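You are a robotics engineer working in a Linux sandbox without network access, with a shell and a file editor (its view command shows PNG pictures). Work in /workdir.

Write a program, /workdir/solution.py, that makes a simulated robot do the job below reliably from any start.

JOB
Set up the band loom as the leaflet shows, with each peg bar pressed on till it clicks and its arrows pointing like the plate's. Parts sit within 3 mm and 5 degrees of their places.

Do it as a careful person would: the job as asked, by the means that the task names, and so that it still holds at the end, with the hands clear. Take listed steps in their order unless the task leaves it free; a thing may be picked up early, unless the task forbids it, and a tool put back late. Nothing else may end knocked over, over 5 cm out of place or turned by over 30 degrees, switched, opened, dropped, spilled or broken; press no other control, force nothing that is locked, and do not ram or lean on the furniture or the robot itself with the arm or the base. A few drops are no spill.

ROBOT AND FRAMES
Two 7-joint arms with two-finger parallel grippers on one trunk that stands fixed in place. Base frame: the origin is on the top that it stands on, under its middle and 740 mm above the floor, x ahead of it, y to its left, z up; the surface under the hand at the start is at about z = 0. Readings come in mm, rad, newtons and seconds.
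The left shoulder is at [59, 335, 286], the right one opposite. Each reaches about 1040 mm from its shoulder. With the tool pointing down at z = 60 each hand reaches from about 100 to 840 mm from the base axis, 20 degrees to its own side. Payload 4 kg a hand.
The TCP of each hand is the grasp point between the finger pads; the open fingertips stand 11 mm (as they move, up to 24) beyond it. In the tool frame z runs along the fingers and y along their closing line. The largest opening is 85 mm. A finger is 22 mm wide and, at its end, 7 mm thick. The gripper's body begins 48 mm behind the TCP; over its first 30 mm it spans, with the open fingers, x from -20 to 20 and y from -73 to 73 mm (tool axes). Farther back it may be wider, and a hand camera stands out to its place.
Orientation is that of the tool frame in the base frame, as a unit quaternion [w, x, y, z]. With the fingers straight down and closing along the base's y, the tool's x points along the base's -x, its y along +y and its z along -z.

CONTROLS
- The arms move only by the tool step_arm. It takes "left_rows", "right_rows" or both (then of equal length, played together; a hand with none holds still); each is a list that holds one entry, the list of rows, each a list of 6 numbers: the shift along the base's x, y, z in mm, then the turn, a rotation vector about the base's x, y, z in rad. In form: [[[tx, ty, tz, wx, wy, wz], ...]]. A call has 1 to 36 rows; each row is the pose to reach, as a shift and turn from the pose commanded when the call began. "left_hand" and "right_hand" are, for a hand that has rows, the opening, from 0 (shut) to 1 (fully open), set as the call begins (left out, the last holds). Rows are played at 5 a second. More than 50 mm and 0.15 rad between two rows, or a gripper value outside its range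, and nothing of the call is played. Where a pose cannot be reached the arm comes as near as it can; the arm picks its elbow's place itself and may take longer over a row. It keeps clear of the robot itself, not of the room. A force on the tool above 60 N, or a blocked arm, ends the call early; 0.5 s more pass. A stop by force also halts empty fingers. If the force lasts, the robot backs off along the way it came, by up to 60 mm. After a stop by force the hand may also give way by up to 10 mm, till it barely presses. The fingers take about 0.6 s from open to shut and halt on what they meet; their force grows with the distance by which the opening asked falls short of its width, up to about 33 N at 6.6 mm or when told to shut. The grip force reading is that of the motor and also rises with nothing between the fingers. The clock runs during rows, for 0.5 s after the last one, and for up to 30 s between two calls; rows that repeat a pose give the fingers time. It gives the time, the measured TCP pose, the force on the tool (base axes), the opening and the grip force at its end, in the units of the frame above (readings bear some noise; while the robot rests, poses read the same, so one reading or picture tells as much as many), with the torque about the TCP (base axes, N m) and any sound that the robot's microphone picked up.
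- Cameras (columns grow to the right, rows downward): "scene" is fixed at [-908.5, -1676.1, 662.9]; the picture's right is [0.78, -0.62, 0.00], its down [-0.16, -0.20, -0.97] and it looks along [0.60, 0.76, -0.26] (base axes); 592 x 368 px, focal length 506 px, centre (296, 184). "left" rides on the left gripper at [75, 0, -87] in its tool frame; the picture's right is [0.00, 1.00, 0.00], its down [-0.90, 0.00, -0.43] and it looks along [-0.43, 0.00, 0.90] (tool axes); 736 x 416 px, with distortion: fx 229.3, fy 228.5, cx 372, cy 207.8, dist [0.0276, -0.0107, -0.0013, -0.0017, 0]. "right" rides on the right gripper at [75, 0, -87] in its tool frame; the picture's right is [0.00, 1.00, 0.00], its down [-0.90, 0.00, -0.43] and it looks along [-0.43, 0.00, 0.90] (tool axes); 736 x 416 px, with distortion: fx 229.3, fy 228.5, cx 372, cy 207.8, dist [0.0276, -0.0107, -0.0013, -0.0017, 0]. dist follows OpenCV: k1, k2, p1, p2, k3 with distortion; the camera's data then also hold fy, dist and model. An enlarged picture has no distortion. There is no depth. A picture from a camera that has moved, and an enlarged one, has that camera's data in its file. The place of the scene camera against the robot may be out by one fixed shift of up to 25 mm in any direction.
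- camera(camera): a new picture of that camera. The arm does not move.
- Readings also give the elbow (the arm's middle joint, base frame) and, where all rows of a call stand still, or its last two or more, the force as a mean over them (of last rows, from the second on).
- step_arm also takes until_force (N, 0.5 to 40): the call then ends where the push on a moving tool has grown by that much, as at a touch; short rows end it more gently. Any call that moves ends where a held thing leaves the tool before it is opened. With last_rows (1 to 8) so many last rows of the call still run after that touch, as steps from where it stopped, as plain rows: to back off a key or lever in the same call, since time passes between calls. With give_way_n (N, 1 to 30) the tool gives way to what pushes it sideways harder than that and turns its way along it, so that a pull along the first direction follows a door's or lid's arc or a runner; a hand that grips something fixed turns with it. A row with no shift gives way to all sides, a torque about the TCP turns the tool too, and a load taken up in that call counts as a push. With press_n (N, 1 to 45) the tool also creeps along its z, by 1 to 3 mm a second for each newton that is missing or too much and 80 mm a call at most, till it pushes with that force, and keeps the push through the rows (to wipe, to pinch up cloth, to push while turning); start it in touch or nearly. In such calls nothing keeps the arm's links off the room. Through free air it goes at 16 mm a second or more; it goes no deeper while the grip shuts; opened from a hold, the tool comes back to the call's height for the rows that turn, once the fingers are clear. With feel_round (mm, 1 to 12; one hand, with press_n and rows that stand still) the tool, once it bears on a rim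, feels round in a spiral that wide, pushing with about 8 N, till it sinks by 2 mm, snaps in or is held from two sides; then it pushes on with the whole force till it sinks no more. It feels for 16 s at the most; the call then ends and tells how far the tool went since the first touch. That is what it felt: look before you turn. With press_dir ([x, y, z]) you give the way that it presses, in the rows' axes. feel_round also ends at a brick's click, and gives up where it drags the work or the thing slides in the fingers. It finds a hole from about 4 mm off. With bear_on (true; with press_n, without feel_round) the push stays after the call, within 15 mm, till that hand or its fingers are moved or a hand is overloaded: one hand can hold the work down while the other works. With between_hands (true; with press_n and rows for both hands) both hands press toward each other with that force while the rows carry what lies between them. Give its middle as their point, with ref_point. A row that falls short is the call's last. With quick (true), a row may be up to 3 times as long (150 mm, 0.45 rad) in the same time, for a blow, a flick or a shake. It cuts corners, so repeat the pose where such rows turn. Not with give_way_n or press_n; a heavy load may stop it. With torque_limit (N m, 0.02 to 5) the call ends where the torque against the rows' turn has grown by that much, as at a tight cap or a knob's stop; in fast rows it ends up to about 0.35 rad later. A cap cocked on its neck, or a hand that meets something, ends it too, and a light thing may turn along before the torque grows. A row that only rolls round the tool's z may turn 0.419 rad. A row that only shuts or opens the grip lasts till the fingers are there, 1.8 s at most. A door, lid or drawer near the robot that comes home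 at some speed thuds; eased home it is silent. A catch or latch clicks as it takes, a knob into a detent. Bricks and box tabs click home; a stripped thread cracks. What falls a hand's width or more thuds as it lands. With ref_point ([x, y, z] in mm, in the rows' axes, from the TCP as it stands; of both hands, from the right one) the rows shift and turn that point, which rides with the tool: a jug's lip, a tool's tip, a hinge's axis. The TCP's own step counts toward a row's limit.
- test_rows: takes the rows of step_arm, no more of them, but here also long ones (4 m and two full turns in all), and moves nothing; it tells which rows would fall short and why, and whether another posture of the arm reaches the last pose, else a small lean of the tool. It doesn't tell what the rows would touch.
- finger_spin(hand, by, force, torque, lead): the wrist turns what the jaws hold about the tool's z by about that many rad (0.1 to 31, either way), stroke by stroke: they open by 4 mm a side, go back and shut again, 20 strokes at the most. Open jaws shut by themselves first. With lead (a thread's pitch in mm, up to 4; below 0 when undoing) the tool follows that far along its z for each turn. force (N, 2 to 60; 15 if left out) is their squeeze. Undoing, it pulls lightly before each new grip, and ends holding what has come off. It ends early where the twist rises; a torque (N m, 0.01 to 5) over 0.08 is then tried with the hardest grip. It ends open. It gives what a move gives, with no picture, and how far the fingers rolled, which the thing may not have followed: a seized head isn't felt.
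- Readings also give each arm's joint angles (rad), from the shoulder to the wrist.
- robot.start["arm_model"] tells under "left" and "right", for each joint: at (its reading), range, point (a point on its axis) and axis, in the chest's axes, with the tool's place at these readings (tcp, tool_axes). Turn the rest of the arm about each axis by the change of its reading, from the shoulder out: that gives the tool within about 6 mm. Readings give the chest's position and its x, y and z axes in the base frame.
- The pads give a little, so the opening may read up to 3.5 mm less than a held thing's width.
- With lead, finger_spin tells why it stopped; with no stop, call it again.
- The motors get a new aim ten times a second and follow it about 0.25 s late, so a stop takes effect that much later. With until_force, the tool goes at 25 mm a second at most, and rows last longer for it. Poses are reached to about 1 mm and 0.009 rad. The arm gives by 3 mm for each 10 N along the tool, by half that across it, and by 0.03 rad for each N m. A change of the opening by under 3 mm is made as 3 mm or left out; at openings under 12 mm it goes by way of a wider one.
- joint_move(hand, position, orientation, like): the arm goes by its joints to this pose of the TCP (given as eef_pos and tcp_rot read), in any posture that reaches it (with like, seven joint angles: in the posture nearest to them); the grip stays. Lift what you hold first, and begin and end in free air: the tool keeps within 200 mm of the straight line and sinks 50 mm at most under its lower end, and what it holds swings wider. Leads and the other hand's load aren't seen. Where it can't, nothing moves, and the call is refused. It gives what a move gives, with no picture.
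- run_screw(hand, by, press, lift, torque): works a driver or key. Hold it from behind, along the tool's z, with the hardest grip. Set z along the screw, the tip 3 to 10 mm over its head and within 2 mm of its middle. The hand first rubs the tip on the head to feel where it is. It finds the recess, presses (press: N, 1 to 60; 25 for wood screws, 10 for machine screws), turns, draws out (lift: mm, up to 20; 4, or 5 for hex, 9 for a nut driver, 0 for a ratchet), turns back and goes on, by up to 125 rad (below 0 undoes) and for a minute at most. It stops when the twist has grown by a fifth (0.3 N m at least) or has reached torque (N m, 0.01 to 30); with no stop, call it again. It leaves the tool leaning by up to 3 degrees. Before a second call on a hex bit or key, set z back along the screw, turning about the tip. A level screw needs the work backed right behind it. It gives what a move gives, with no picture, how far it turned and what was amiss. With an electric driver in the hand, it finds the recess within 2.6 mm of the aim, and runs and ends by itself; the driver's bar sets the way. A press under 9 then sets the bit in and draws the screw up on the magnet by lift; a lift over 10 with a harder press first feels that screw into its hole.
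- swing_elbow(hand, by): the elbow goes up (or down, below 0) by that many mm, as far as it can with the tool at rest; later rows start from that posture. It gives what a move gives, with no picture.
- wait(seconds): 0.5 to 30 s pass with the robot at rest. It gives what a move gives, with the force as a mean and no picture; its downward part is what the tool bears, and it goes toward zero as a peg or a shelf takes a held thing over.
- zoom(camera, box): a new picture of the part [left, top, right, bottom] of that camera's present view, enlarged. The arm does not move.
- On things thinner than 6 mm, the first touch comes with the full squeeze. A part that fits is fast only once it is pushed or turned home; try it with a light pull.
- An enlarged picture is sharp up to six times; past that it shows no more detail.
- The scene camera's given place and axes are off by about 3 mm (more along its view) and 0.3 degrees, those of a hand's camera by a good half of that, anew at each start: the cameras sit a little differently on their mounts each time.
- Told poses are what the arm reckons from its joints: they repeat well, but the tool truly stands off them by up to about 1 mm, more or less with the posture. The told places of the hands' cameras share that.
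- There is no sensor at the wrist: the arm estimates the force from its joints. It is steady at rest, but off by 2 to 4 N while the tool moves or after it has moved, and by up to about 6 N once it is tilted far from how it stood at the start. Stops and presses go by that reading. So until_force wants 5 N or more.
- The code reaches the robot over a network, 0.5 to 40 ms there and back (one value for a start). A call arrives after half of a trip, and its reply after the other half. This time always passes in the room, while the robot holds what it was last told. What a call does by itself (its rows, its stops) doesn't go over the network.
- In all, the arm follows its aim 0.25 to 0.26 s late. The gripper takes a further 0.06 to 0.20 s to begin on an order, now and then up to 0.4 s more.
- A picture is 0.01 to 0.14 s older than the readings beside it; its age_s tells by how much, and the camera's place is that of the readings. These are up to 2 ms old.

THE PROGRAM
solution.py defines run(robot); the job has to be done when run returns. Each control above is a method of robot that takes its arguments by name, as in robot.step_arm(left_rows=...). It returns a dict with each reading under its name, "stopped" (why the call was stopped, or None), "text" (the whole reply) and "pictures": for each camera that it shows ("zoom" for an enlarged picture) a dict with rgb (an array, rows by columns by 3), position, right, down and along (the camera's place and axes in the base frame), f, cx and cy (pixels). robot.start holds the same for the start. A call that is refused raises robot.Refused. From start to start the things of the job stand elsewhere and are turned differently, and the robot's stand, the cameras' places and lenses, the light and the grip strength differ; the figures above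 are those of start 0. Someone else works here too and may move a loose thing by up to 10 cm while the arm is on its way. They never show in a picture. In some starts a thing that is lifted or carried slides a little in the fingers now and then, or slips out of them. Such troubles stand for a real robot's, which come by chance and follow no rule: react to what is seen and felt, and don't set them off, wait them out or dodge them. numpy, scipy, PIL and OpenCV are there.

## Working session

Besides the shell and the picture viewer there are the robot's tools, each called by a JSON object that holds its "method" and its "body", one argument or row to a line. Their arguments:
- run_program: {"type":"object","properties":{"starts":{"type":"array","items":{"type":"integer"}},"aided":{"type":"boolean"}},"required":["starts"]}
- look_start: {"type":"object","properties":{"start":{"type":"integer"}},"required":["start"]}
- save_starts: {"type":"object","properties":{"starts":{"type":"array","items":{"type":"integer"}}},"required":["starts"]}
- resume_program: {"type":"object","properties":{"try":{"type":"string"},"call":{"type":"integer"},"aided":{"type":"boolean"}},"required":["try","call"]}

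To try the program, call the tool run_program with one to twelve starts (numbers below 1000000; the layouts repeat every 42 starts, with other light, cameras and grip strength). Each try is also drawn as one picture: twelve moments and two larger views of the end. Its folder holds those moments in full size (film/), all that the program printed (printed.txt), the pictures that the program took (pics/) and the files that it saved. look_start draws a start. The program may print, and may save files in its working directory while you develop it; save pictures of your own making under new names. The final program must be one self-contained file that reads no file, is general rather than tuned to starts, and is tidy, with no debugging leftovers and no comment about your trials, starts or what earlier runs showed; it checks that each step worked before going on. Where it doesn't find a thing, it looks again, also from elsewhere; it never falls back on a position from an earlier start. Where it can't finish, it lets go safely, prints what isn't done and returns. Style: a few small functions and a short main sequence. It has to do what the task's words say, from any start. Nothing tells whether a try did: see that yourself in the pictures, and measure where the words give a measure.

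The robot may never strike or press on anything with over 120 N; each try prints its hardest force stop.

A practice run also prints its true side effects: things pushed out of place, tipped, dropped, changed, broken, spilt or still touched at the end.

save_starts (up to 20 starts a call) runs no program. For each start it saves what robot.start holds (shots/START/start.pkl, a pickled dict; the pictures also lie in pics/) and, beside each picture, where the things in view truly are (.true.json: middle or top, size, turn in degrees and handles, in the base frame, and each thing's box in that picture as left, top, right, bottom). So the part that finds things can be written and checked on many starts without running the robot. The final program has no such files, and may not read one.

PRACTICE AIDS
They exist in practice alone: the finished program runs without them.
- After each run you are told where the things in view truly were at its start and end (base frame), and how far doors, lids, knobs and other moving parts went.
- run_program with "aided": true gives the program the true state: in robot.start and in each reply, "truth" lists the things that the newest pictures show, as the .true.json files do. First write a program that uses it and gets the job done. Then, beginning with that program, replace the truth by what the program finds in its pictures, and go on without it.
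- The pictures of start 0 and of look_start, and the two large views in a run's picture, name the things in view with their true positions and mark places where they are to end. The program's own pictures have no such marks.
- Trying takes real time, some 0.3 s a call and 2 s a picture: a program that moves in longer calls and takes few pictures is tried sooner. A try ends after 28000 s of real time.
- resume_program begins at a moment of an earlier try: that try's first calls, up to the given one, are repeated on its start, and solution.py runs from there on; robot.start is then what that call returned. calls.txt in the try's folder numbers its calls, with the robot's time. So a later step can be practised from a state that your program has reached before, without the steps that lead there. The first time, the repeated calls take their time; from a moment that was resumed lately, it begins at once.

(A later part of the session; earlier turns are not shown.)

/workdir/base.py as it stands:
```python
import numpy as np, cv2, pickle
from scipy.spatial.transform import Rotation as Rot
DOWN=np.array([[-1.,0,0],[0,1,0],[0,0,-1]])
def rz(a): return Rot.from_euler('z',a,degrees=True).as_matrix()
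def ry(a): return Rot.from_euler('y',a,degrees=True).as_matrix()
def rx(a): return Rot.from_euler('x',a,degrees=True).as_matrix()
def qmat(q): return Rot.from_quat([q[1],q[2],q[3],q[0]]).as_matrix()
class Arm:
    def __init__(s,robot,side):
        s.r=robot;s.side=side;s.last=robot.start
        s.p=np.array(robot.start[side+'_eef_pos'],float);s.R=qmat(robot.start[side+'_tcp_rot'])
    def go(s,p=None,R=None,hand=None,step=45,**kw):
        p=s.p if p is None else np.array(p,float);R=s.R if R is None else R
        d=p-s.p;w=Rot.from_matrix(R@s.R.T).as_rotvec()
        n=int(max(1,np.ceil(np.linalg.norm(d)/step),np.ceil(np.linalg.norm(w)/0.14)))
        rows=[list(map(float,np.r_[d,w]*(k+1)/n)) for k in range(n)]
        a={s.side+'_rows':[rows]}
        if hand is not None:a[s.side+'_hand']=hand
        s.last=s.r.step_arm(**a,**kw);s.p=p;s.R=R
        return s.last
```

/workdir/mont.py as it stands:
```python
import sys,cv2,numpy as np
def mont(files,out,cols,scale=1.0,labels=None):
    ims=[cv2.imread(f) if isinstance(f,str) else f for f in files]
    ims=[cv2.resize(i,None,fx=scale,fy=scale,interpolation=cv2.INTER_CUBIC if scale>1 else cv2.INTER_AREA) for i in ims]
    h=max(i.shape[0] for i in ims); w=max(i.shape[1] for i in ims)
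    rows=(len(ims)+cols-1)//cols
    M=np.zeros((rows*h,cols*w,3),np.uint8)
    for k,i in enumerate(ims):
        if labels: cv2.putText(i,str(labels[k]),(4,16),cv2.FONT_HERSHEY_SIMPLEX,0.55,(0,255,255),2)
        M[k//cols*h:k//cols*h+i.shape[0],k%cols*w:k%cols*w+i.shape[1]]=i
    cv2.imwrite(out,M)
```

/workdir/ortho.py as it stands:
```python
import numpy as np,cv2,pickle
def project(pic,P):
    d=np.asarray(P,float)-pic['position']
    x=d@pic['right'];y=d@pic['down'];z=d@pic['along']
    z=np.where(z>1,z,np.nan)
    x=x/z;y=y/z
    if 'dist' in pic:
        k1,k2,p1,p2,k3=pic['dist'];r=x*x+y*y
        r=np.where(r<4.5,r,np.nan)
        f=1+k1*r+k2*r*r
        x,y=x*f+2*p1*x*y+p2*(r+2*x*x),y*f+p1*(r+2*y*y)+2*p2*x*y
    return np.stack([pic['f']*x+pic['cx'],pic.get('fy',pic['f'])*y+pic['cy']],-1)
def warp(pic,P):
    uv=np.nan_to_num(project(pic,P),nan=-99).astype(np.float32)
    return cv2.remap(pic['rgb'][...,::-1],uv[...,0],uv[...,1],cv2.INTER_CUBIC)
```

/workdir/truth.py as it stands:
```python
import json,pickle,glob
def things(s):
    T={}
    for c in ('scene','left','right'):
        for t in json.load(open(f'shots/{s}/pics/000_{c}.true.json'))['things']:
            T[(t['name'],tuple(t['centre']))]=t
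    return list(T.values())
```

View /workdir/v/a.png

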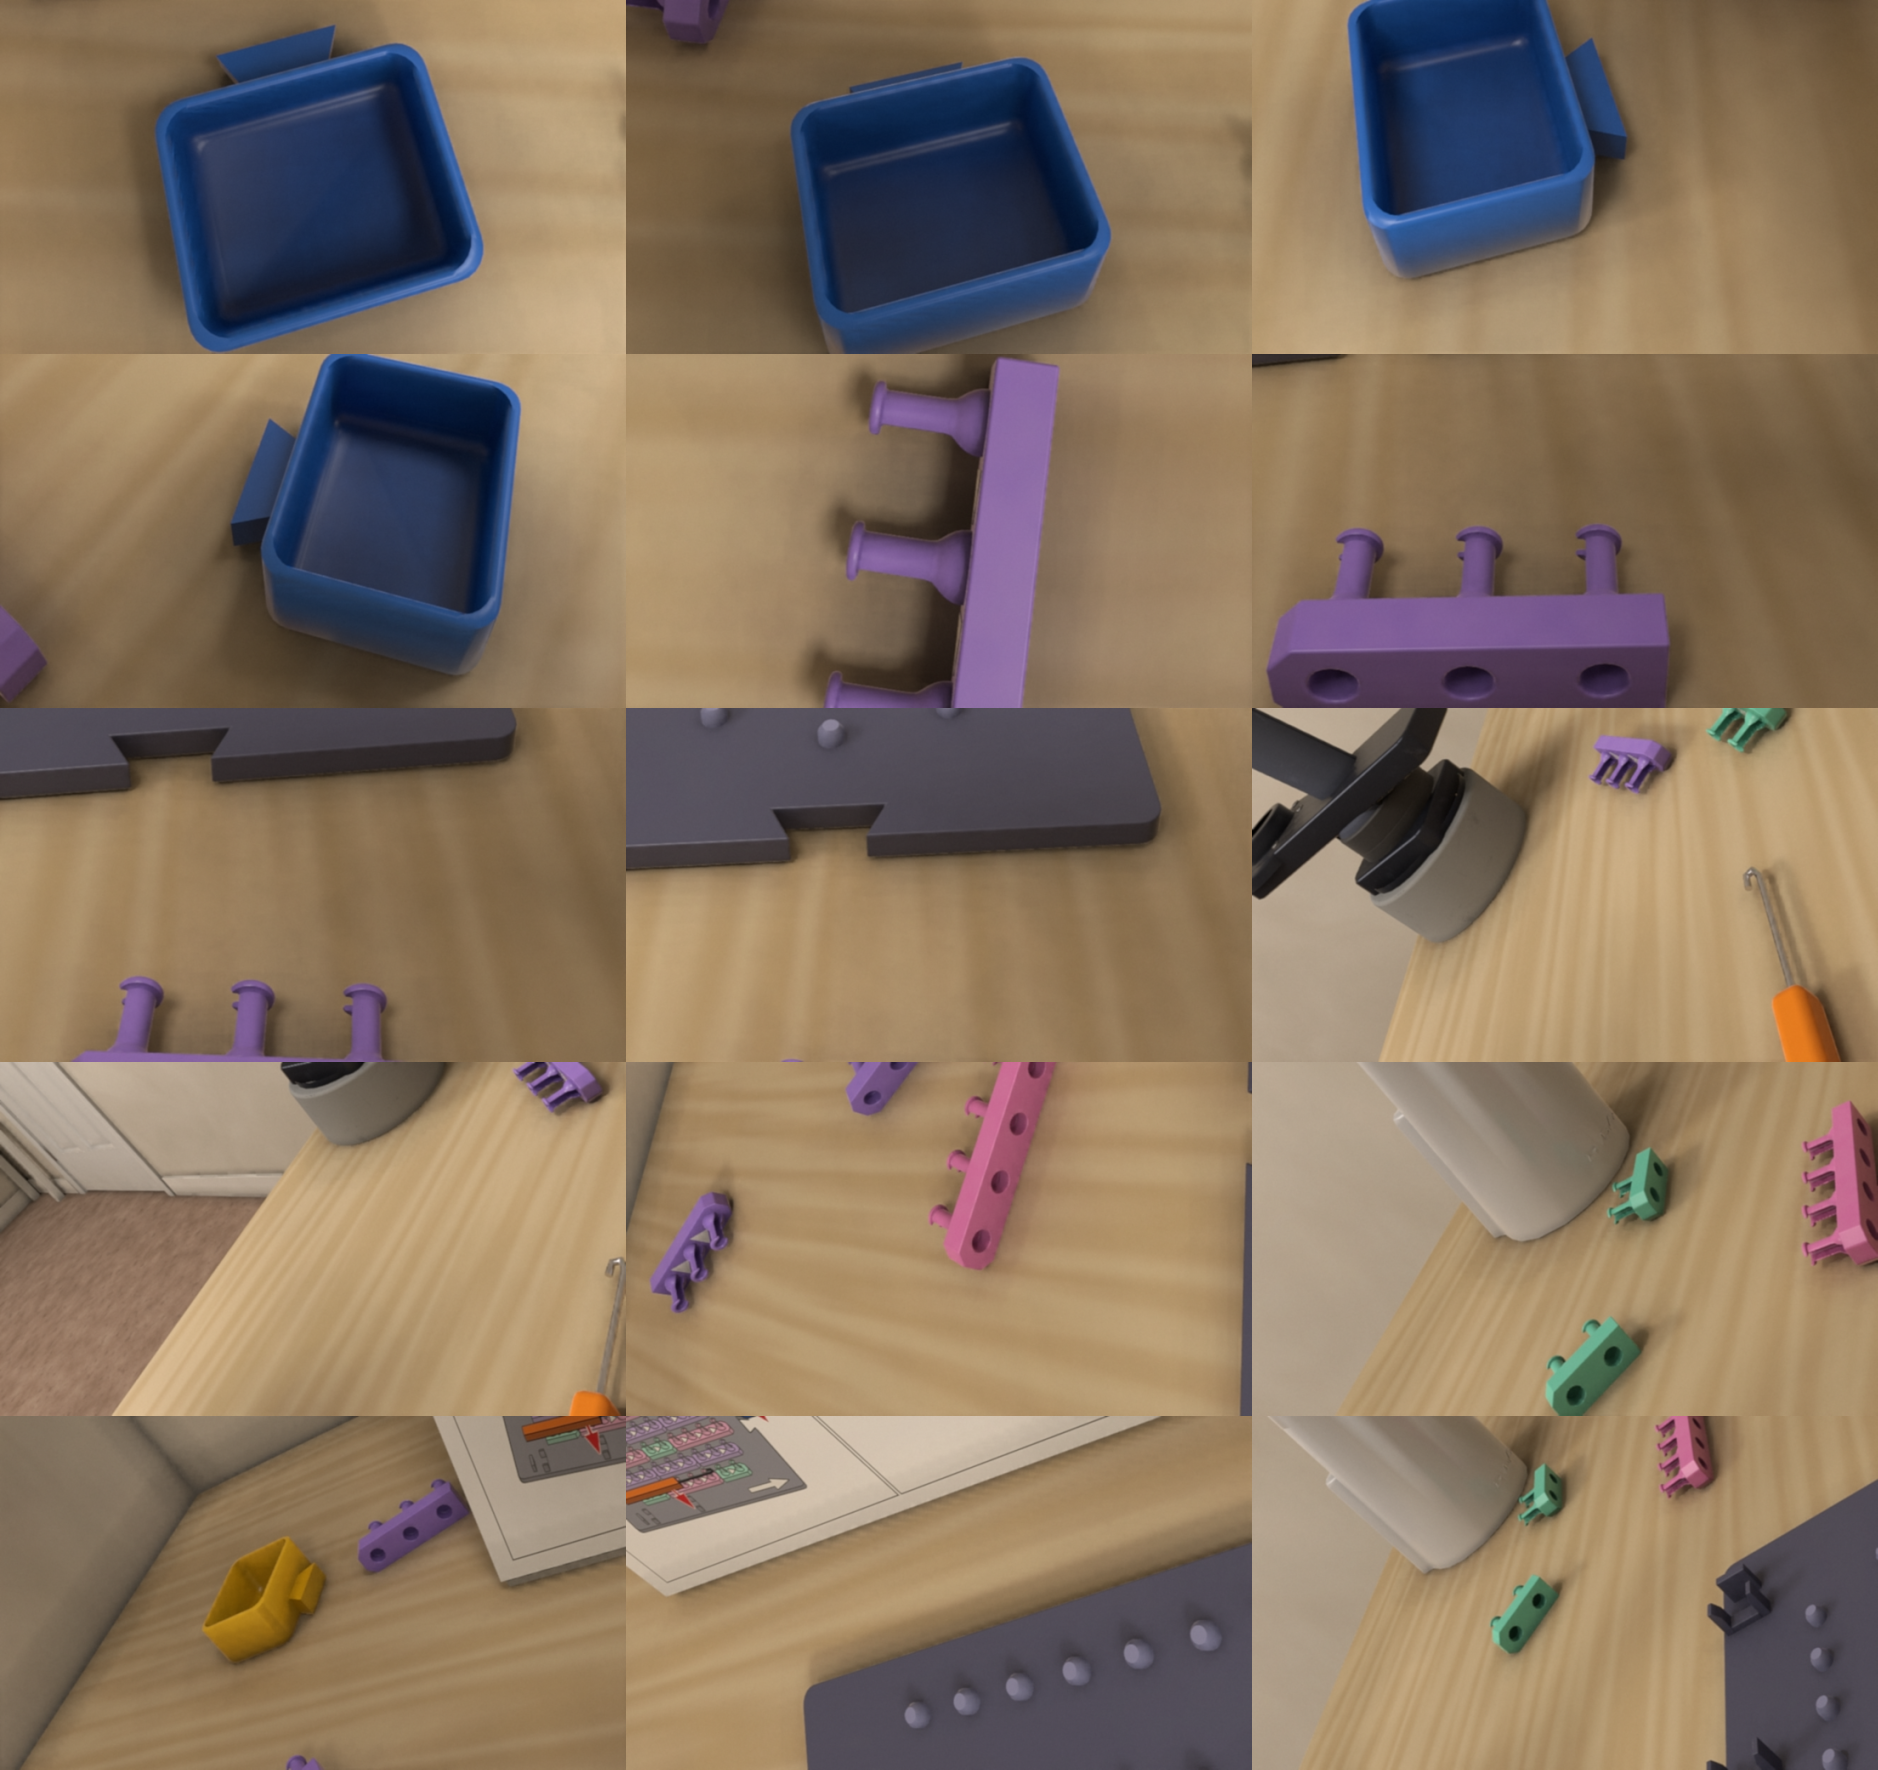

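```bash
cd /workdir
cat > kin.py <<'E'
class Kin:
    def __init__(s,start,side):
        m=start['arm_model'][side]
        s.q0=np.array(m['at']);s.lim=np.array(m['range'])
        c=np.array(start['chest position'])
        s.pt=np.array(m['point'])+c;s.ax=np.array(m['axis']);s.ax/=np.linalg.norm(s.ax,axis=1)[:,None]
        s.tcp=np.array(m['tcp'])+c;s.R=Rot.from_matrix(np.array(m['tool_axes']).T).as_matrix()
    def fk(s,q):
        R=np.eye(3);t=np.zeros(3);P=[];A=[]
        for i in range(7):
            P.append(R@s.pt[i]+t);A.append(R@s.ax[i])
            Ri=Rot.from_rotvec(s.ax[i]*(q[i]-s.q0[i])).as_matrix()
            t=t+R@(s.pt[i]-Ri@s.pt[i]);R=R@Ri
        return R@s.tcp+t,R@s.R,np.array(P),np.array(A)
    def ik(s,p,R,q):
        q=np.array(q,float)
        for _ in range(100):
            t,Rq,P,A=s.fk(q)
            e=np.r_[p-t,300*Rot.from_matrix(R@Rq.T).as_rotvec()]
            if np.linalg.norm(e)<0.05:break
            J=np.c_[np.cross(A,t-P),300*A].T
            d=J.T@np.linalg.solve(J@J.T+100*np.eye(6),e)
            q+=d*min(1,.3/abs(d).max())
        return q
def quat(R):
    x,y,z,w=Rot.from_matrix(R).as_quat();return [float(w),float(x),float(y),float(z)]
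E
cat base.py kin.py > solution.py; cat >> solution.py <<'E'
def run(robot):
    np.set_printoptions(precision=3,suppress=True,linewidth=200)
    K=Kin(robot.start,'right');KL=Kin(robot.start,'left')
    r=robot.test_rows(right_rows=[[[-200,0,-100,0,0,0],[-350,0,-200,0,0,0],[-360,200,-250,0,0,0],[-400,200,-250,0,0,0],[-450,200,-250,0,0,0],[300,0,-290,0,0,0]]])
    print({k:v for k,v in r.items() if k!='pictures'})
    def jm(side,K,q):
        p,R,P,A=K.fk(q)
        try:
            r=robot.joint_move(hand=side,position=p.tolist(),orientation=quat(R),like=list(map(float,q)))
            print('t',r['t'],'want',np.array(q),p,'got',r[side+'_joint angles'],r[side+'_eef_pos'],r['stopped'],[k for k in r if ' ' in k][2:])
        except robot.Refused as e: print('refused',np.array(q),p,e)
    q=np.array(robot.start['right_joint angles'])
    q1=K.ik([400,-250,250],DOWN,q);jm('right',K,q1)
    q2=K.ik([400,-250,250],DOWN,q1+[.6,0,.6,0,0,0,0]);jm('right',K,q2)
    q2=K.ik([400,-250,250],DOWN,q1+[1.2,0,1.2,0,0,0,0]);jm('right',K,q2)
    q2=K.ik([400,-250,250],DOWN,q1+[-.8,0,.8,0,0,0,0]);jm('right',K,q2)
    for k in range(3):
        r=robot.step_arm(right_rows=[[[0,0,-10*(i+1),0,0,0] for i in range(4)]]);print(r['t'],r['right_joint angles'],r['right_eef_pos'])
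    q3=np.array(r['right_joint angles']);q3[6]-=4;jm('right',K,q3)
    q3=K.ik([400,-100,250],rz(10)@DOWN,q1);jm('right',K,q3)
    ql=np.array(robot.start['left_joint angles'])
    q3=KL.ik([400,560,300],DOWN,ql);jm('left',KL,q3)
E
```

```text
(no output)
```

{"method": "run_program", "body": {
  "starts": [5]
}}

```text
start 5: the program ran to its end; ended at 40 s after 11 calls; force stops 0; side effects: none; picture: runs/007_start5/film.png
truly, at the start (base frame, mm): loom plate middle [375.0, 0.0, 11.0], turned -90.0 degrees; band cup middle [558.0, 356.0, 13.0], turned 94.0 degrees; band cup middle [331.0, -264.0, 13.0], turned -165.0 degrees; band hook middle [211.0, -194.0, 7.0], turned 94.0 degrees; short peg bar middle [216.0, -42.0, 8.0], turned -59.0 degrees; long peg bar middle [498.0, -284.0, 8.0], turned 49.0 degrees; short peg bar middle [327.0, -350.0, 8.0], turned 177.0 degrees; medium peg bar middle [402.0, -197.0, 8.0], turned 172.0 degrees; medium peg bar middle [176.0, -390.0, 8.0], turned 172.0 degrees; medium peg bar middle [585.0, 273.0, 8.0], turned 111.0 degrees; long peg bar middle [446.0, -398.0, 8.0], turned -6.0 degrees; short peg bar middle [259.0, -346.0, 8.0], turned 138.0 degrees; long peg bar middle [386.0, 226.0, 8.0], turned 164.0 degrees; medium peg bar middle [142.0, -15.0, 8.0], turned -45.0 degrees; medium peg bar middle [334.0, 430.0, 8.0], turned -39.0 degrees; medium peg bar middle [430.0, 295.0, 8.0], turned 134.0 degrees
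truly, at the end (base frame, mm): loom plate middle [375.0, 0.0, 11.0], turned -90.0 degrees; band cup middle [558.0, 356.0, 13.0], turned 94.0 degrees; band cup middle [331.0, -264.0, 13.0], turned -165.0 degrees; band hook middle [211.0, -194.0, 7.0], turned 94.0 degrees; short peg bar middle [216.0, -42.0, 8.0], turned -59.0 degrees; long peg bar middle [498.0, -284.0, 8.0], turned 49.0 degrees; short peg bar middle [327.0, -350.0, 8.0], turned 177.0 degrees; medium peg bar middle [402.0, -197.0, 8.0], turned 172.0 degrees; medium peg bar middle [176.0, -390.0, 8.0], turned 172.0 degrees; medium peg bar middle [585.0, 273.0, 8.0], turned 111.0 degrees; long peg bar middle [446.0, -398.0, 8.0], turned -6.0 degrees; short peg bar middle [259.0, -346.0, 8.0], turned 138.0 degrees; long peg bar middle [386.0, 226.0, 8.0], turned 164.0 degrees; medium peg bar middle [142.0, -15.0, 8.0], turned -45.0 degrees; medium peg bar middle [334.0, 430.0, 8.0], turned -39.0 degrees; medium peg bar middle [430.0, 295.0, 8.0], turned 134.0 degrees
{'stopped': None, 'text': 'right hand would fall short: row 2, 3, 5, 6 (row 2: joint 4 at its end (1 is at the shoulder); short by 54.0 mm and 0.0 rad; no clear posture reaches the last pose from here; it does with the tool turned by [0.0, -0.262, 0.0] rad about the base axes)', 'right hand would fall short': 'row 2, 3, 5, 6 (row 2: joint 4 at its end (1 is at the shoulder); short by 54.0 mm and 0.0 rad; no clear posture reaches the last pose from here; it does with the tool turned by [0.0, -0.262, 0.0] rad about the base axes)'}
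t 1.9 want [-0.611  0.329 -1.076  1.85   0.316  1.15   2.567] [ 400.006 -249.993  249.997] got [-0.607, 0.321, -1.07, 1.852, 0.314, 1.147, 2.569] [399.8, -250.3, 250.3] None ['chest position', 'chest axes']
t 4.0 want [-0.204  0.199 -0.512  1.86   0.108  1.109  2.794] [ 400. -250.  250.] got [-0.206, 0.199, -0.518, 1.861, 0.113, 1.108, 2.789] [400.1, -249.8, 250.2] None ['chest position', 'chest axes']
t 6.2 want [ 0.326  0.161  0.116  1.877 -0.021  1.104  2.939] [ 400.    -250.002  250.005] got [0.297, 0.164, 0.077, 1.876, -0.01, 1.105, 2.929] [400.1, -249.7, 249.5] None ['chest position', 'chest axes']
t 10.0 want [-0.649  0.358 -1.146  1.849  0.355  1.163  2.524] [ 400.002 -249.998  249.998] got [-0.639, 0.361, -1.14, 1.845, 0.356, 1.168, 2.524] [400.4, -250.0, 249.6] None ['chest position', 'chest axes']
11.3 [-0.581, 0.415, -1.086, 1.929, 0.422, 1.056, 2.457] [399.4, -249.9, 209.9]
12.8 [-0.515, 0.478, -1.018, 2.0, 0.504, 0.944, 2.381] [399.9, -249.8, 169.4]
14.1 [-0.443, 0.545, -0.935, 2.059, 0.597, 0.836, 2.299] [399.4, -249.5, 129.7]
t 26.1 want [-0.443  0.545 -0.935  2.059  0.597  0.836 -1.701] [ 400.074 -249.461  129.957] got [-0.401, 0.513, -0.859, 2.061, 0.536, 0.805, -1.634] [400.2, -249.5, 129.9] None ['chest position', 'chest axes']
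t 38.1 want [-0.104  0.49  -1.035  1.67   0.442  1.238  2.288] [ 400. -100.  250.] got [-0.11, 0.49, -1.04, 1.672, 0.443, 1.234, 2.285] [400.0, -100.5, 250.0] None ['chest position', 'chest axes']
t 40.1 want [-1.416  0.625 -1.411  1.554  0.618  1.491  3.127] [399.999 559.999 299.999] got [-0.709, 0.55, -1.21, 1.642, 0.532, 1.321, 2.559] [469.7, 303.6, 264.0] stopped (left hand): the arm was blocked (upper arm on something outside); the commanded pose is now the measured one ['the left upper arm leant on something, up to 33 N', 'chest position', 'chest axes', 'stops so far', 'stopped (left hand)']
```

```bash
cd /workdir && python3 -c "
from mont import *
from ortho import *
from truth import *
ims=[]
S=[0,1,2,3,5,7,12,14,17,20,21,29,32,34,39,40]
for s in S:
    d=pickle.load(open(f'shots/{s}/start.pkl','rb'))
    y,x=np.meshgrid(np.arange(1000,-800,-4),np.arange(900,0,-4))
    P=np.stack([x,y,0*x],-1)
    a=warp(d['pictures']['left'],P);b=warp(d['pictures']['right'],P)
    ym=(d['left_eef_pos'][1]+d['right_eef_pos'][1])/2
    im=np.where((y>ym)[...,None],a,b).copy()
    for v in range(-700,1000,100): cv2.line(im,((1000-v)//4,0),((1000-v)//4,12 if v%500 else 25),(0,0,255))
    for v in range(100,900,100): cv2.line(im,(0,(900-v)//4),(12 if v%500 else 25,(900-v)//4),(0,0,255))
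    ims.append(im)
mont(ims,'v/a.png',4,1.05,S)
"
```

```text
(no output)
```

View /workdir/v/a.png

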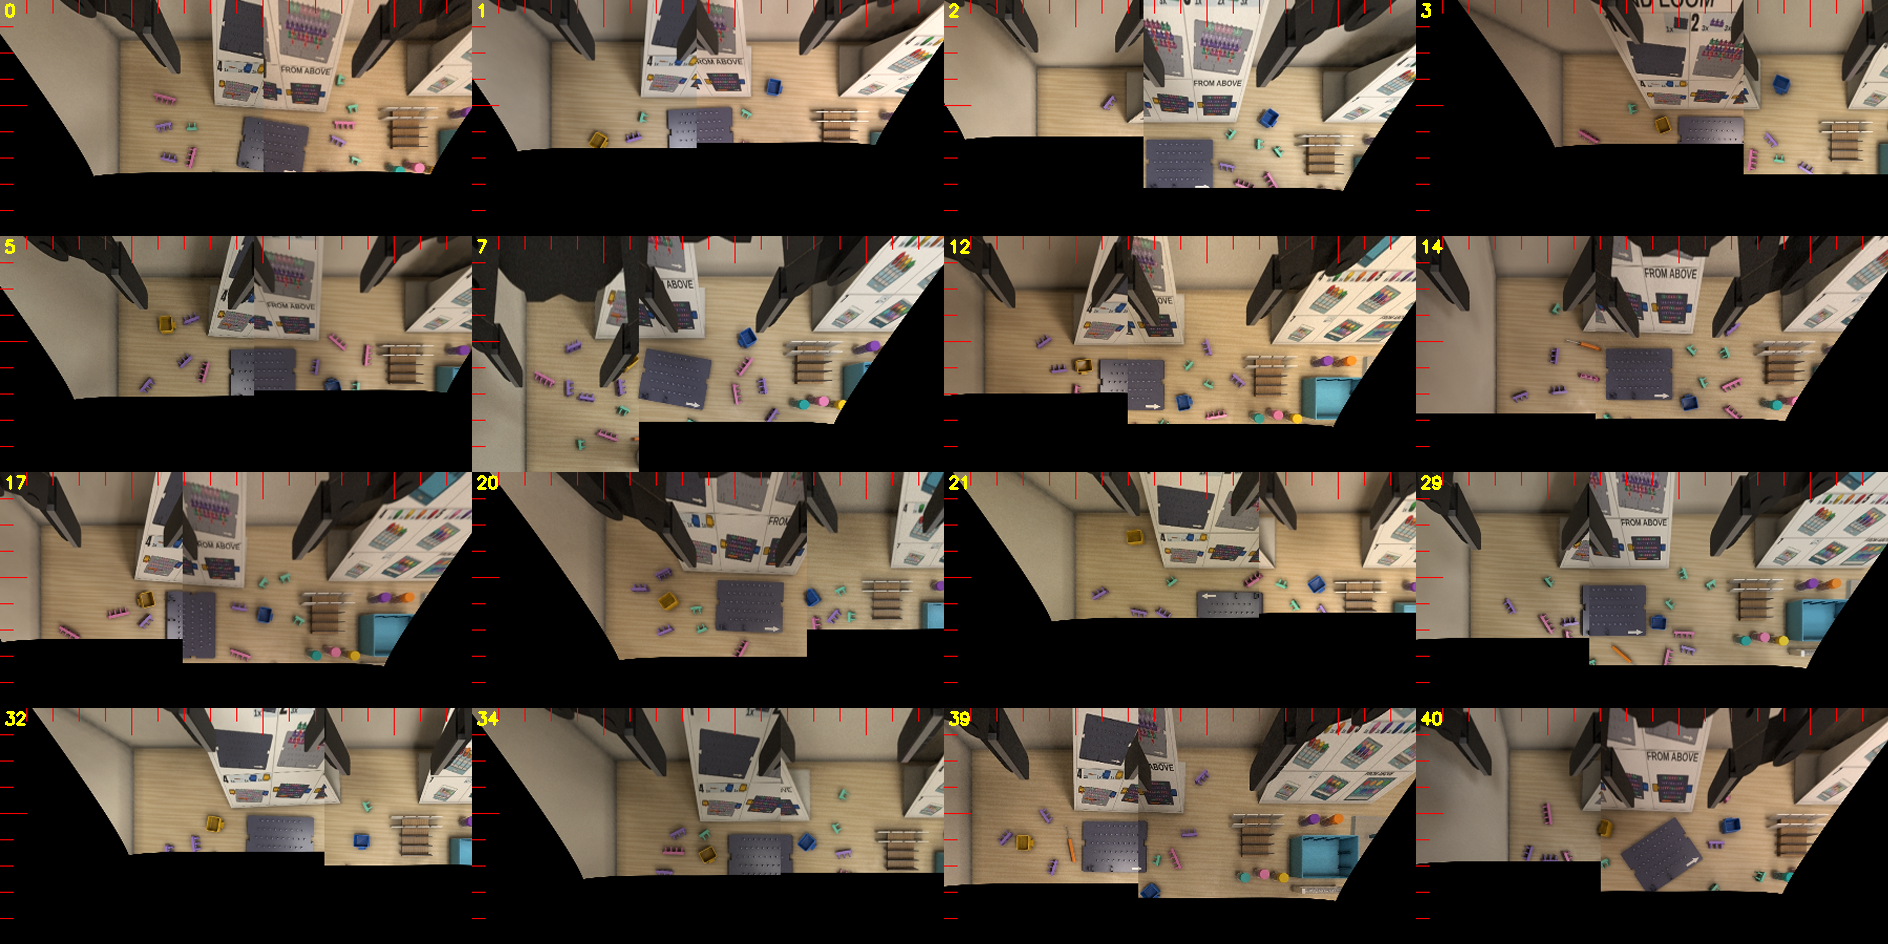

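```bash
cd /workdir
cat > dev.py <<'E'
import time
class A2:
    def __init__(s,robot,side):
        s.r=robot;s.side=side;s.K=Kin(robot.start,side);s.upd(robot.start)
        s.cp,s.cR=s.p,s.R
    def upd(s,r):
        s.last=r;s.p=np.array(r[s.side+'_eef_pos']);s.R=qmat(r[s.side+'_tcp_rot']);s.q=np.array(r[s.side+'_joint angles'])
        return r
    def solve(s,p,R):
        best=None
        sg=-1 if s.side=='left' else 1
        w=np.array(p)-R[:,2]*309-s.K.pt[0]
        for j7 in (-2,0,2):
          for j5,j6 in((0,1),(1.2,1),(-1.2,1),(0,-1)):
            q=np.array([sg*np.arctan2(w[1],w[0]),.4,0,1.7,j5,j6,j7])
            q=s.K.ik(p,R,q);q=(q+np.pi)%(2*np.pi)-np.pi
            if np.linalg.norm(s.K.fk(q)[0]-p)>1 or (q<s.K.lim[:,0]+.05).any() or (q>s.K.lim[:,1]-.05).any():continue
            c=abs(q[2])*2+abs(q[4])+.2*abs(q-s.q).max()
            if best is None or c<best[0]:best=(c,q)
        return None if best is None else best[1]
    def jm(s,p,R):
        p=np.array(p,float);q=s.solve(p,R)
        if q is None: print('no ik',p);return None
        t=time.time();t0=s.last['t']
        try:r=s.upd(s.r.joint_move(hand=s.side,position=p.tolist(),orientation=quat(R),like=q.tolist()))
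        except s.r.Refused as e: print('refused',p,e);return None
        s.cp,s.cR=p,R
        print('jm real %.1f sim %.1f'%(time.time()-t,r['t']-t0),(s.p-p).round(1),r['stopped'] or '')
        return r
    def go(s,p=None,R=None,hand=None,step=45,hold=0,**kw):
        p=s.cp if p is None else np.array(p,float);R=s.cR if R is None else R
        d=p-s.cp;w=Rot.from_matrix(R@s.cR.T).as_rotvec()
        n=int(max(1,np.ceil(np.linalg.norm(d)/step),np.ceil(np.linalg.norm(w)/0.14)))
        rows=[list(map(float,np.r_[d,w]*(k+1)/n)) for k in range(n)]
        rows+=rows[-1:]*hold
        a={s.side+'_rows':[rows]}
        if hand is not None:a[s.side+'_hand']=hand
        r=s.upd(s.r.step_arm(**a,**kw));s.cp=p;s.cR=R
        if r['stopped'] or np.linalg.norm(s.p-p)>3: s.cp,s.cR=s.p,s.R
        return r
    def info(s):
        r=s.last;std=('stopped','text','t','pictures','chest position','chest axes')
        return ' '.join(map(str,['t',r['t'],s.p,'F',r[s.side+'_wrist_force'],'w',r[s.side+'_grip_width'],r[s.side+'_grasp_force'],r['stopped'] or '',{k:v for k,v in r.items() if k not in std and not k.startswith(('left_','right_'))}]))
    def zoom(s,target,size,name=None):
        c=s.p+s.R@[75,0,-87];d=s.R.T@(np.array(target)-c)
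        z=d@[-.43,0,.903];u=372+229.3*d[1]/z;v=207.8+228.5*(d@[-.903,0,-.43])/z
        w=size/z*229.3
        box=[max(0,u-w*.88),max(0,v-w*.5),min(736,u+w*.88),min(416,v+w*.5)]
        t=time.time();pic=s.r.zoom(camera=s.side,box=box)['pictures']['zoom']
        pic['tcp']=s.p;pic['R']=s.R;pic['real']=time.time()-t
        if name:pickle.dump(pic,open(name+'.pkl','wb'))
        return pic
    def look(s,target,yaw,tilt,dist,size,name=None):
        R=rz(yaw)@ry(tilt)@DOWN
        ray=np.array([-0.15,0,1.0]);ray/=np.linalg.norm(ray)
        p=np.array(target)-R@(np.array([75,0,-87])+ray*dist)
        if s.p[2]<140:s.go([*s.cp[:2],150])
        if s.jm([p[0],p[1],max(p[2],150)],R) is None:return
        s.go(p,R)
        return s.zoom(target,size,name)
E
cat base.py kin.py dev.py > solution.py; cat >> solution.py <<'E'
def run(robot):
    np.set_printoptions(precision=2,suppress=True,linewidth=200)
    R=A2(robot,'right');L=A2(robot,'left')
    L.jm([330,290,330],DOWN)
    R.jm([380,-200,250],DOWN)
    R.look([375,0,6],0,0,260,200,'plate0')
    R.look([300,70,7],0,0,170,70,'cr0');R.look([300,70,7],0,-35,170,70,'cr1');R.look([300,70,7],70,-30,170,70,'cr2')
    R.look([375,-115,6],0,0,150,40,'notch0');R.look([375,-115,6],80,-40,150,40,'notch1')
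    R.look([211,-194,7],0,20,200,95,'hook0');R.look([211,-194,7],90,0,200,150,'hook1')
    R.look([402,-197,8],0,0,170,70,'bar0');R.look([402,-197,8],-98,-35,160,45,'bar1')
    R.go([*R.cp[:2],220])
    R.jm([380,-60,230],DOWN)
    L.jm([330,190,420],rz(-90)@ry(-55)@DOWN)
    print(L.zoom([380,-60,330],300,'g_side')['real'])
    R.go(R=rz(90)@DOWN);L.zoom([380,-60,330],300,'g_front85')
    R.go(hand=.25,hold=4);print(R.info());L.zoom([380,-60,280],170,'g_front21')
E
```

```text
(no output)
```

{"method": "run_program", "body": {
  "starts": [5]
}}

```text
start 5: the program ran to its end; ended at 143 s after 48 calls; force stops 0; side effects: none; picture: runs/008_start5/film.png
truly, at the start (base frame, mm): loom plate middle [375.0, 0.0, 11.0], turned -90.0 degrees; band cup middle [558.0, 356.0, 13.0], turned 94.0 degrees; band cup middle [331.0, -264.0, 13.0], turned -165.0 degrees; band hook middle [211.0, -194.0, 7.0], turned 94.0 degrees; short peg bar middle [216.0, -42.0, 8.0], turned -59.0 degrees; long peg bar middle [498.0, -284.0, 8.0], turned 49.0 degrees; short peg bar middle [327.0, -350.0, 8.0], turned 177.0 degrees; medium peg bar middle [402.0, -197.0, 8.0], turned 172.0 degrees; medium peg bar middle [176.0, -390.0, 8.0], turned 172.0 degrees; medium peg bar middle [585.0, 273.0, 8.0], turned 111.0 degrees; long peg bar middle [446.0, -398.0, 8.0], turned -6.0 degrees; short peg bar middle [259.0, -346.0, 8.0], turned 138.0 degrees; long peg bar middle [386.0, 226.0, 8.0], turned 164.0 degrees; medium peg bar middle [142.0, -15.0, 8.0], turned -45.0 degrees; medium peg bar middle [334.0, 430.0, 8.0], turned -39.0 degrees; medium peg bar middle [430.0, 295.0, 8.0], turned 134.0 degrees
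truly, at the end (base frame, mm): loom plate middle [375.0, 0.0, 11.0], turned -90.0 degrees; band cup middle [558.0, 356.0, 13.0], turned 94.0 degrees; band cup middle [331.0, -264.0, 13.0], turned -165.0 degrees; band hook middle [211.0, -194.0, 7.0], turned 94.0 degrees; short peg bar middle [216.0, -42.0, 8.0], turned -59.0 degrees; long peg bar middle [498.0, -284.0, 8.0], turned 49.0 degrees; short peg bar middle [327.0, -350.0, 8.0], turned 177.0 degrees; medium peg bar middle [402.0, -197.0, 8.0], turned 172.0 degrees; medium peg bar middle [176.0, -390.0, 8.0], turned 172.0 degrees; medium peg bar middle [585.0, 273.0, 8.0], turned 111.0 degrees; long peg bar middle [446.0, -398.0, 8.0], turned -6.0 degrees; short peg bar middle [259.0, -346.0, 8.0], turned 138.0 degrees; long peg bar middle [386.0, 226.0, 8.0], turned 164.0 degrees; medium peg bar middle [142.0, -15.0, 8.0], turned -45.0 degrees; medium peg bar middle [334.0, 430.0, 8.0], turned -39.0 degrees; medium peg bar middle [430.0, 295.0, 8.0], turned 134.0 degrees
jm real 2.2 sim 3.9 [0.4 0.3 0.1] 
jm real 1.8 sim 7.0 [-0.2  0.2 -0.2] 
jm real 1.8 sim 2.1 [ 0.1  0.4 -0.4] 
jm real 0.8 sim 1.4 [ 0.5  0.7 -0.3] 
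jm real 2.1 sim 4.0 [ 0.  -0.2  0.5] 
jm real 6.0 sim 11.4 [ 0.1  0.5 -0.1] 
jm real 14.6 sim 15.9 [-0.1 -0.3 -0.7] 
jm real 8.2 sim 10.1 [-0.1 -0.5 -0.2] 
jm real 9.7 sim 10.7 [ 0.1  0.3 -0.1] 
jm real 12.9 sim 15.9 [0.  0.4 0. ] 
jm real 10.2 sim 15.8 [ 0.3 -0.1 -0.1] 
jm real 5.5 sim 7.3 [ 0.2  0.1 -0.4] 
jm real 3.8 sim 6.0 [-0.1  0.1  0. ] 
jm real 8.2 sim 133.3 [ 0.2 -0.6 -0.4] 
1.698249101638794
t 142.5 [380.2 -59.9 230.1] F [0.1, 0.8, -0.1] w 21.4 0.0  {"right joints allow a turn about the tool's z of": [6.283, -0.175]}
```

```bash
cd /workdir; cat runs/008_start5/printed.txt; ls runs/008_start5
```

```text
jm real 2.2 sim 3.9 [0.4 0.3 0.1] 
jm real 1.8 sim 7.0 [-0.2  0.2 -0.2] 
jm real 1.8 sim 2.1 [ 0.1  0.4 -0.4] 
jm real 0.8 sim 1.4 [ 0.5  0.7 -0.3] 
jm real 2.1 sim 4.0 [ 0.  -0.2  0.5] 
jm real 6.0 sim 11.4 [ 0.1  0.5 -0.1] 
jm real 14.6 sim 15.9 [-0.1 -0.3 -0.7] 
jm real 8.2 sim 10.1 [-0.1 -0.5 -0.2] 
jm real 9.7 sim 10.7 [ 0.1  0.3 -0.1] 
jm real 12.9 sim 15.9 [0.  0.4 0. ] 
jm real 10.2 sim 15.8 [ 0.3 -0.1 -0.1] 
jm real 5.5 sim 7.3 [ 0.2  0.1 -0.4] 
jm real 3.8 sim 6.0 [-0.1  0.1  0. ] 
jm real 8.2 sim 133.3 [ 0.2 -0.6 -0.4] 
1.698249101638794
t 142.5 [380.2 -59.9 230.1] F [0.1, 0.8, -0.1] w 21.4 0.0  {"right joints allow a turn about the tool's z of": [6.283, -0.175]}
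bar0.pkl
bar1.pkl
calls.txt
cr0.pkl
cr1.pkl
cr2.pkl
film
film.png
g_front21.pkl
g_front85.pkl
g_side.pkl
hook0.pkl
hook1.pkl
notch0.pkl
notch1.pkl
pics
plate0.pkl
printed.txt
solution.py
```

```bash
cd /workdir && python3 -c "
from mont import *
import pickle
L=lambda n:pickle.load(open(f'runs/008_start5/{n}.pkl','rb'))
mont([cv2.rotate(L(n)['rgb'][...,::-1],cv2.ROTATE_180) for n in 'plate0 cr0 cr1 cr2 notch0 notch1 hook0 hook1 bar1 g_side g_front85 g_front21'.split()],'v/a.png',3,0.85)
"
```

```text
(no output)
```

View /workdir/v/a.png

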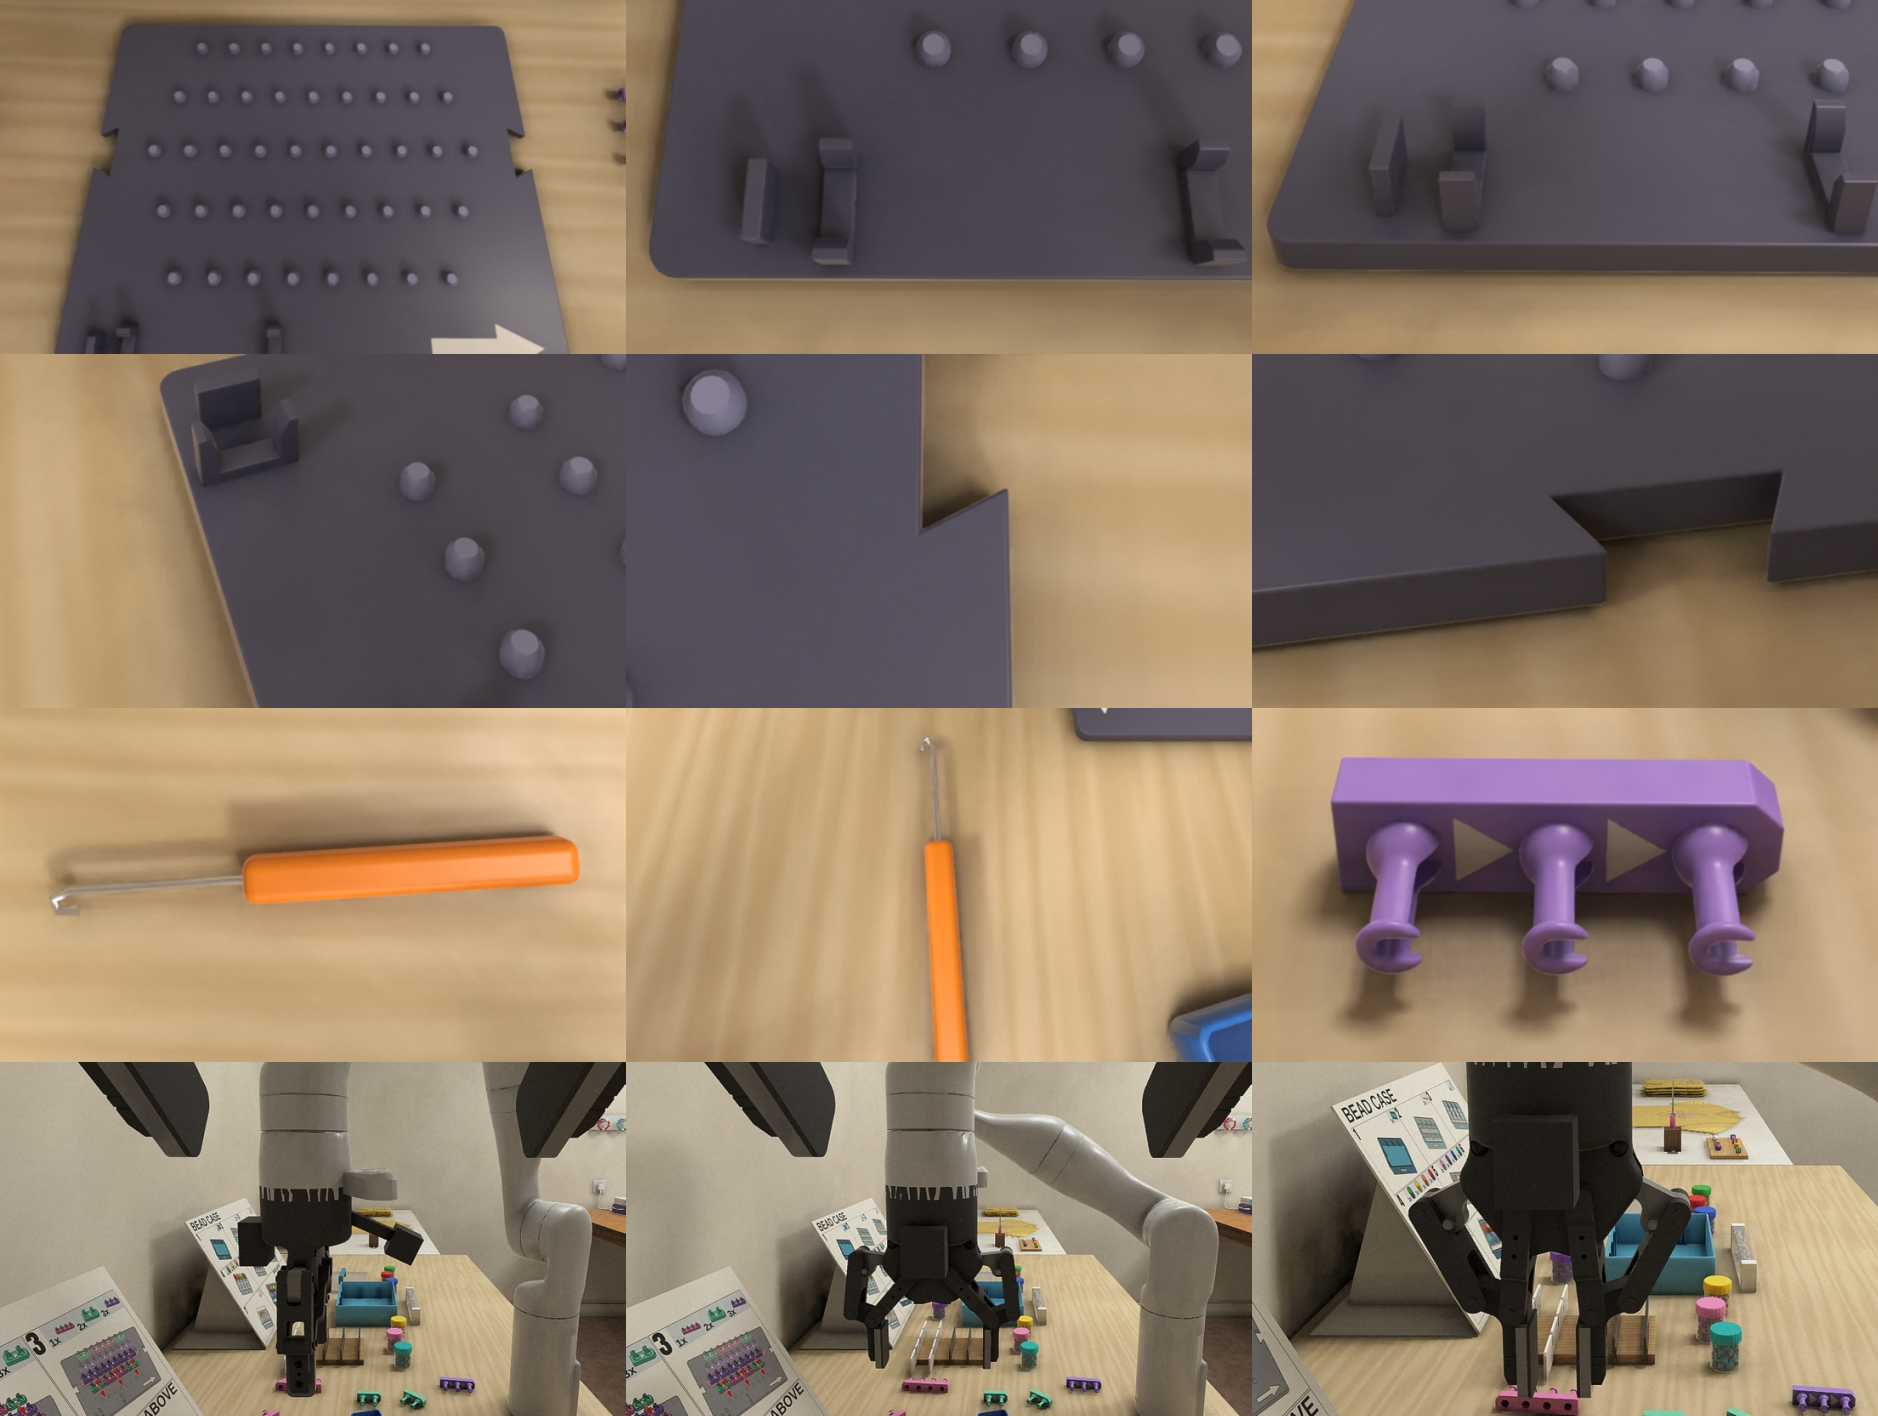

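```bash
cd /workdir && cat >> ortho.py <<'E'
def gridview(pic,O,A,B,ar,br,res,tick=10):
    """image with a to the right, b up"""
    a,b=np.meshgrid(np.arange(ar[0],ar[1],res),np.arange(br[1],br[0],-res))
    im=warp(pic,np.array(O)+a[...,None]*np.array(A)+b[...,None]*np.array(B)).copy()
    ov=im.copy()
    for v in np.arange(np.ceil(ar[0]/tick)*tick,ar[1],tick):
        u=int(round((v-ar[0])/res));cv2.line(ov,(u,0),(u,9999),(0,255,0) if v else (0,0,255))
    for v in np.arange(np.ceil(br[0]/tick)*tick,br[1],tick):
        u=int(round((br[1]-v)/res));cv2.line(ov,(0,u),(9999,u),(0,255,0) if v else (0,0,255))
    im=cv2.addWeighted(im,.75,ov,.25,0)
    k=tick if tick/res>35 else tick*2
    for v in np.arange(np.ceil(ar[0]/k)*k,ar[1],k):cv2.putText(im,'%g'%v,(int((v-ar[0])/res)-8,12),0,.38,(255,255,0))
    for v in np.arange(np.ceil(br[0]/k)*k,br[1],k):cv2.putText(im,'%g'%v,(0,int((br[1]-v)/res)+4),0,.38,(255,255,0))
    return im
E
python3 -c "
from mont import *
from ortho import *
L=lambda n:pickle.load(open(f'runs/008_start5/{n}.pkl','rb'))
def br(p): p['rgb']=(255*(p['rgb']/255)**.55).astype(np.uint8);return p
O=[380.1,-60,230]
a=gridview(br(L('g_side')),O,[-1,0,0],[0,0,1],(-90,120),(-30,230),.33)
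b=gridview(br(L('g_front85')),O,[-1,0,0],[0,0,1],(-90,90),(-30,230),.33)
c=gridview(br(L('g_front21')),np.array(O)+[0,8,0],[-1,0,0],[0,0,1],(-70,70),(-35,135),.22)
mont([a,b,c],'v/a.png',3)
print(L('g_side')['position'])
"
```

```text
[331.  303.7 407.8]
```

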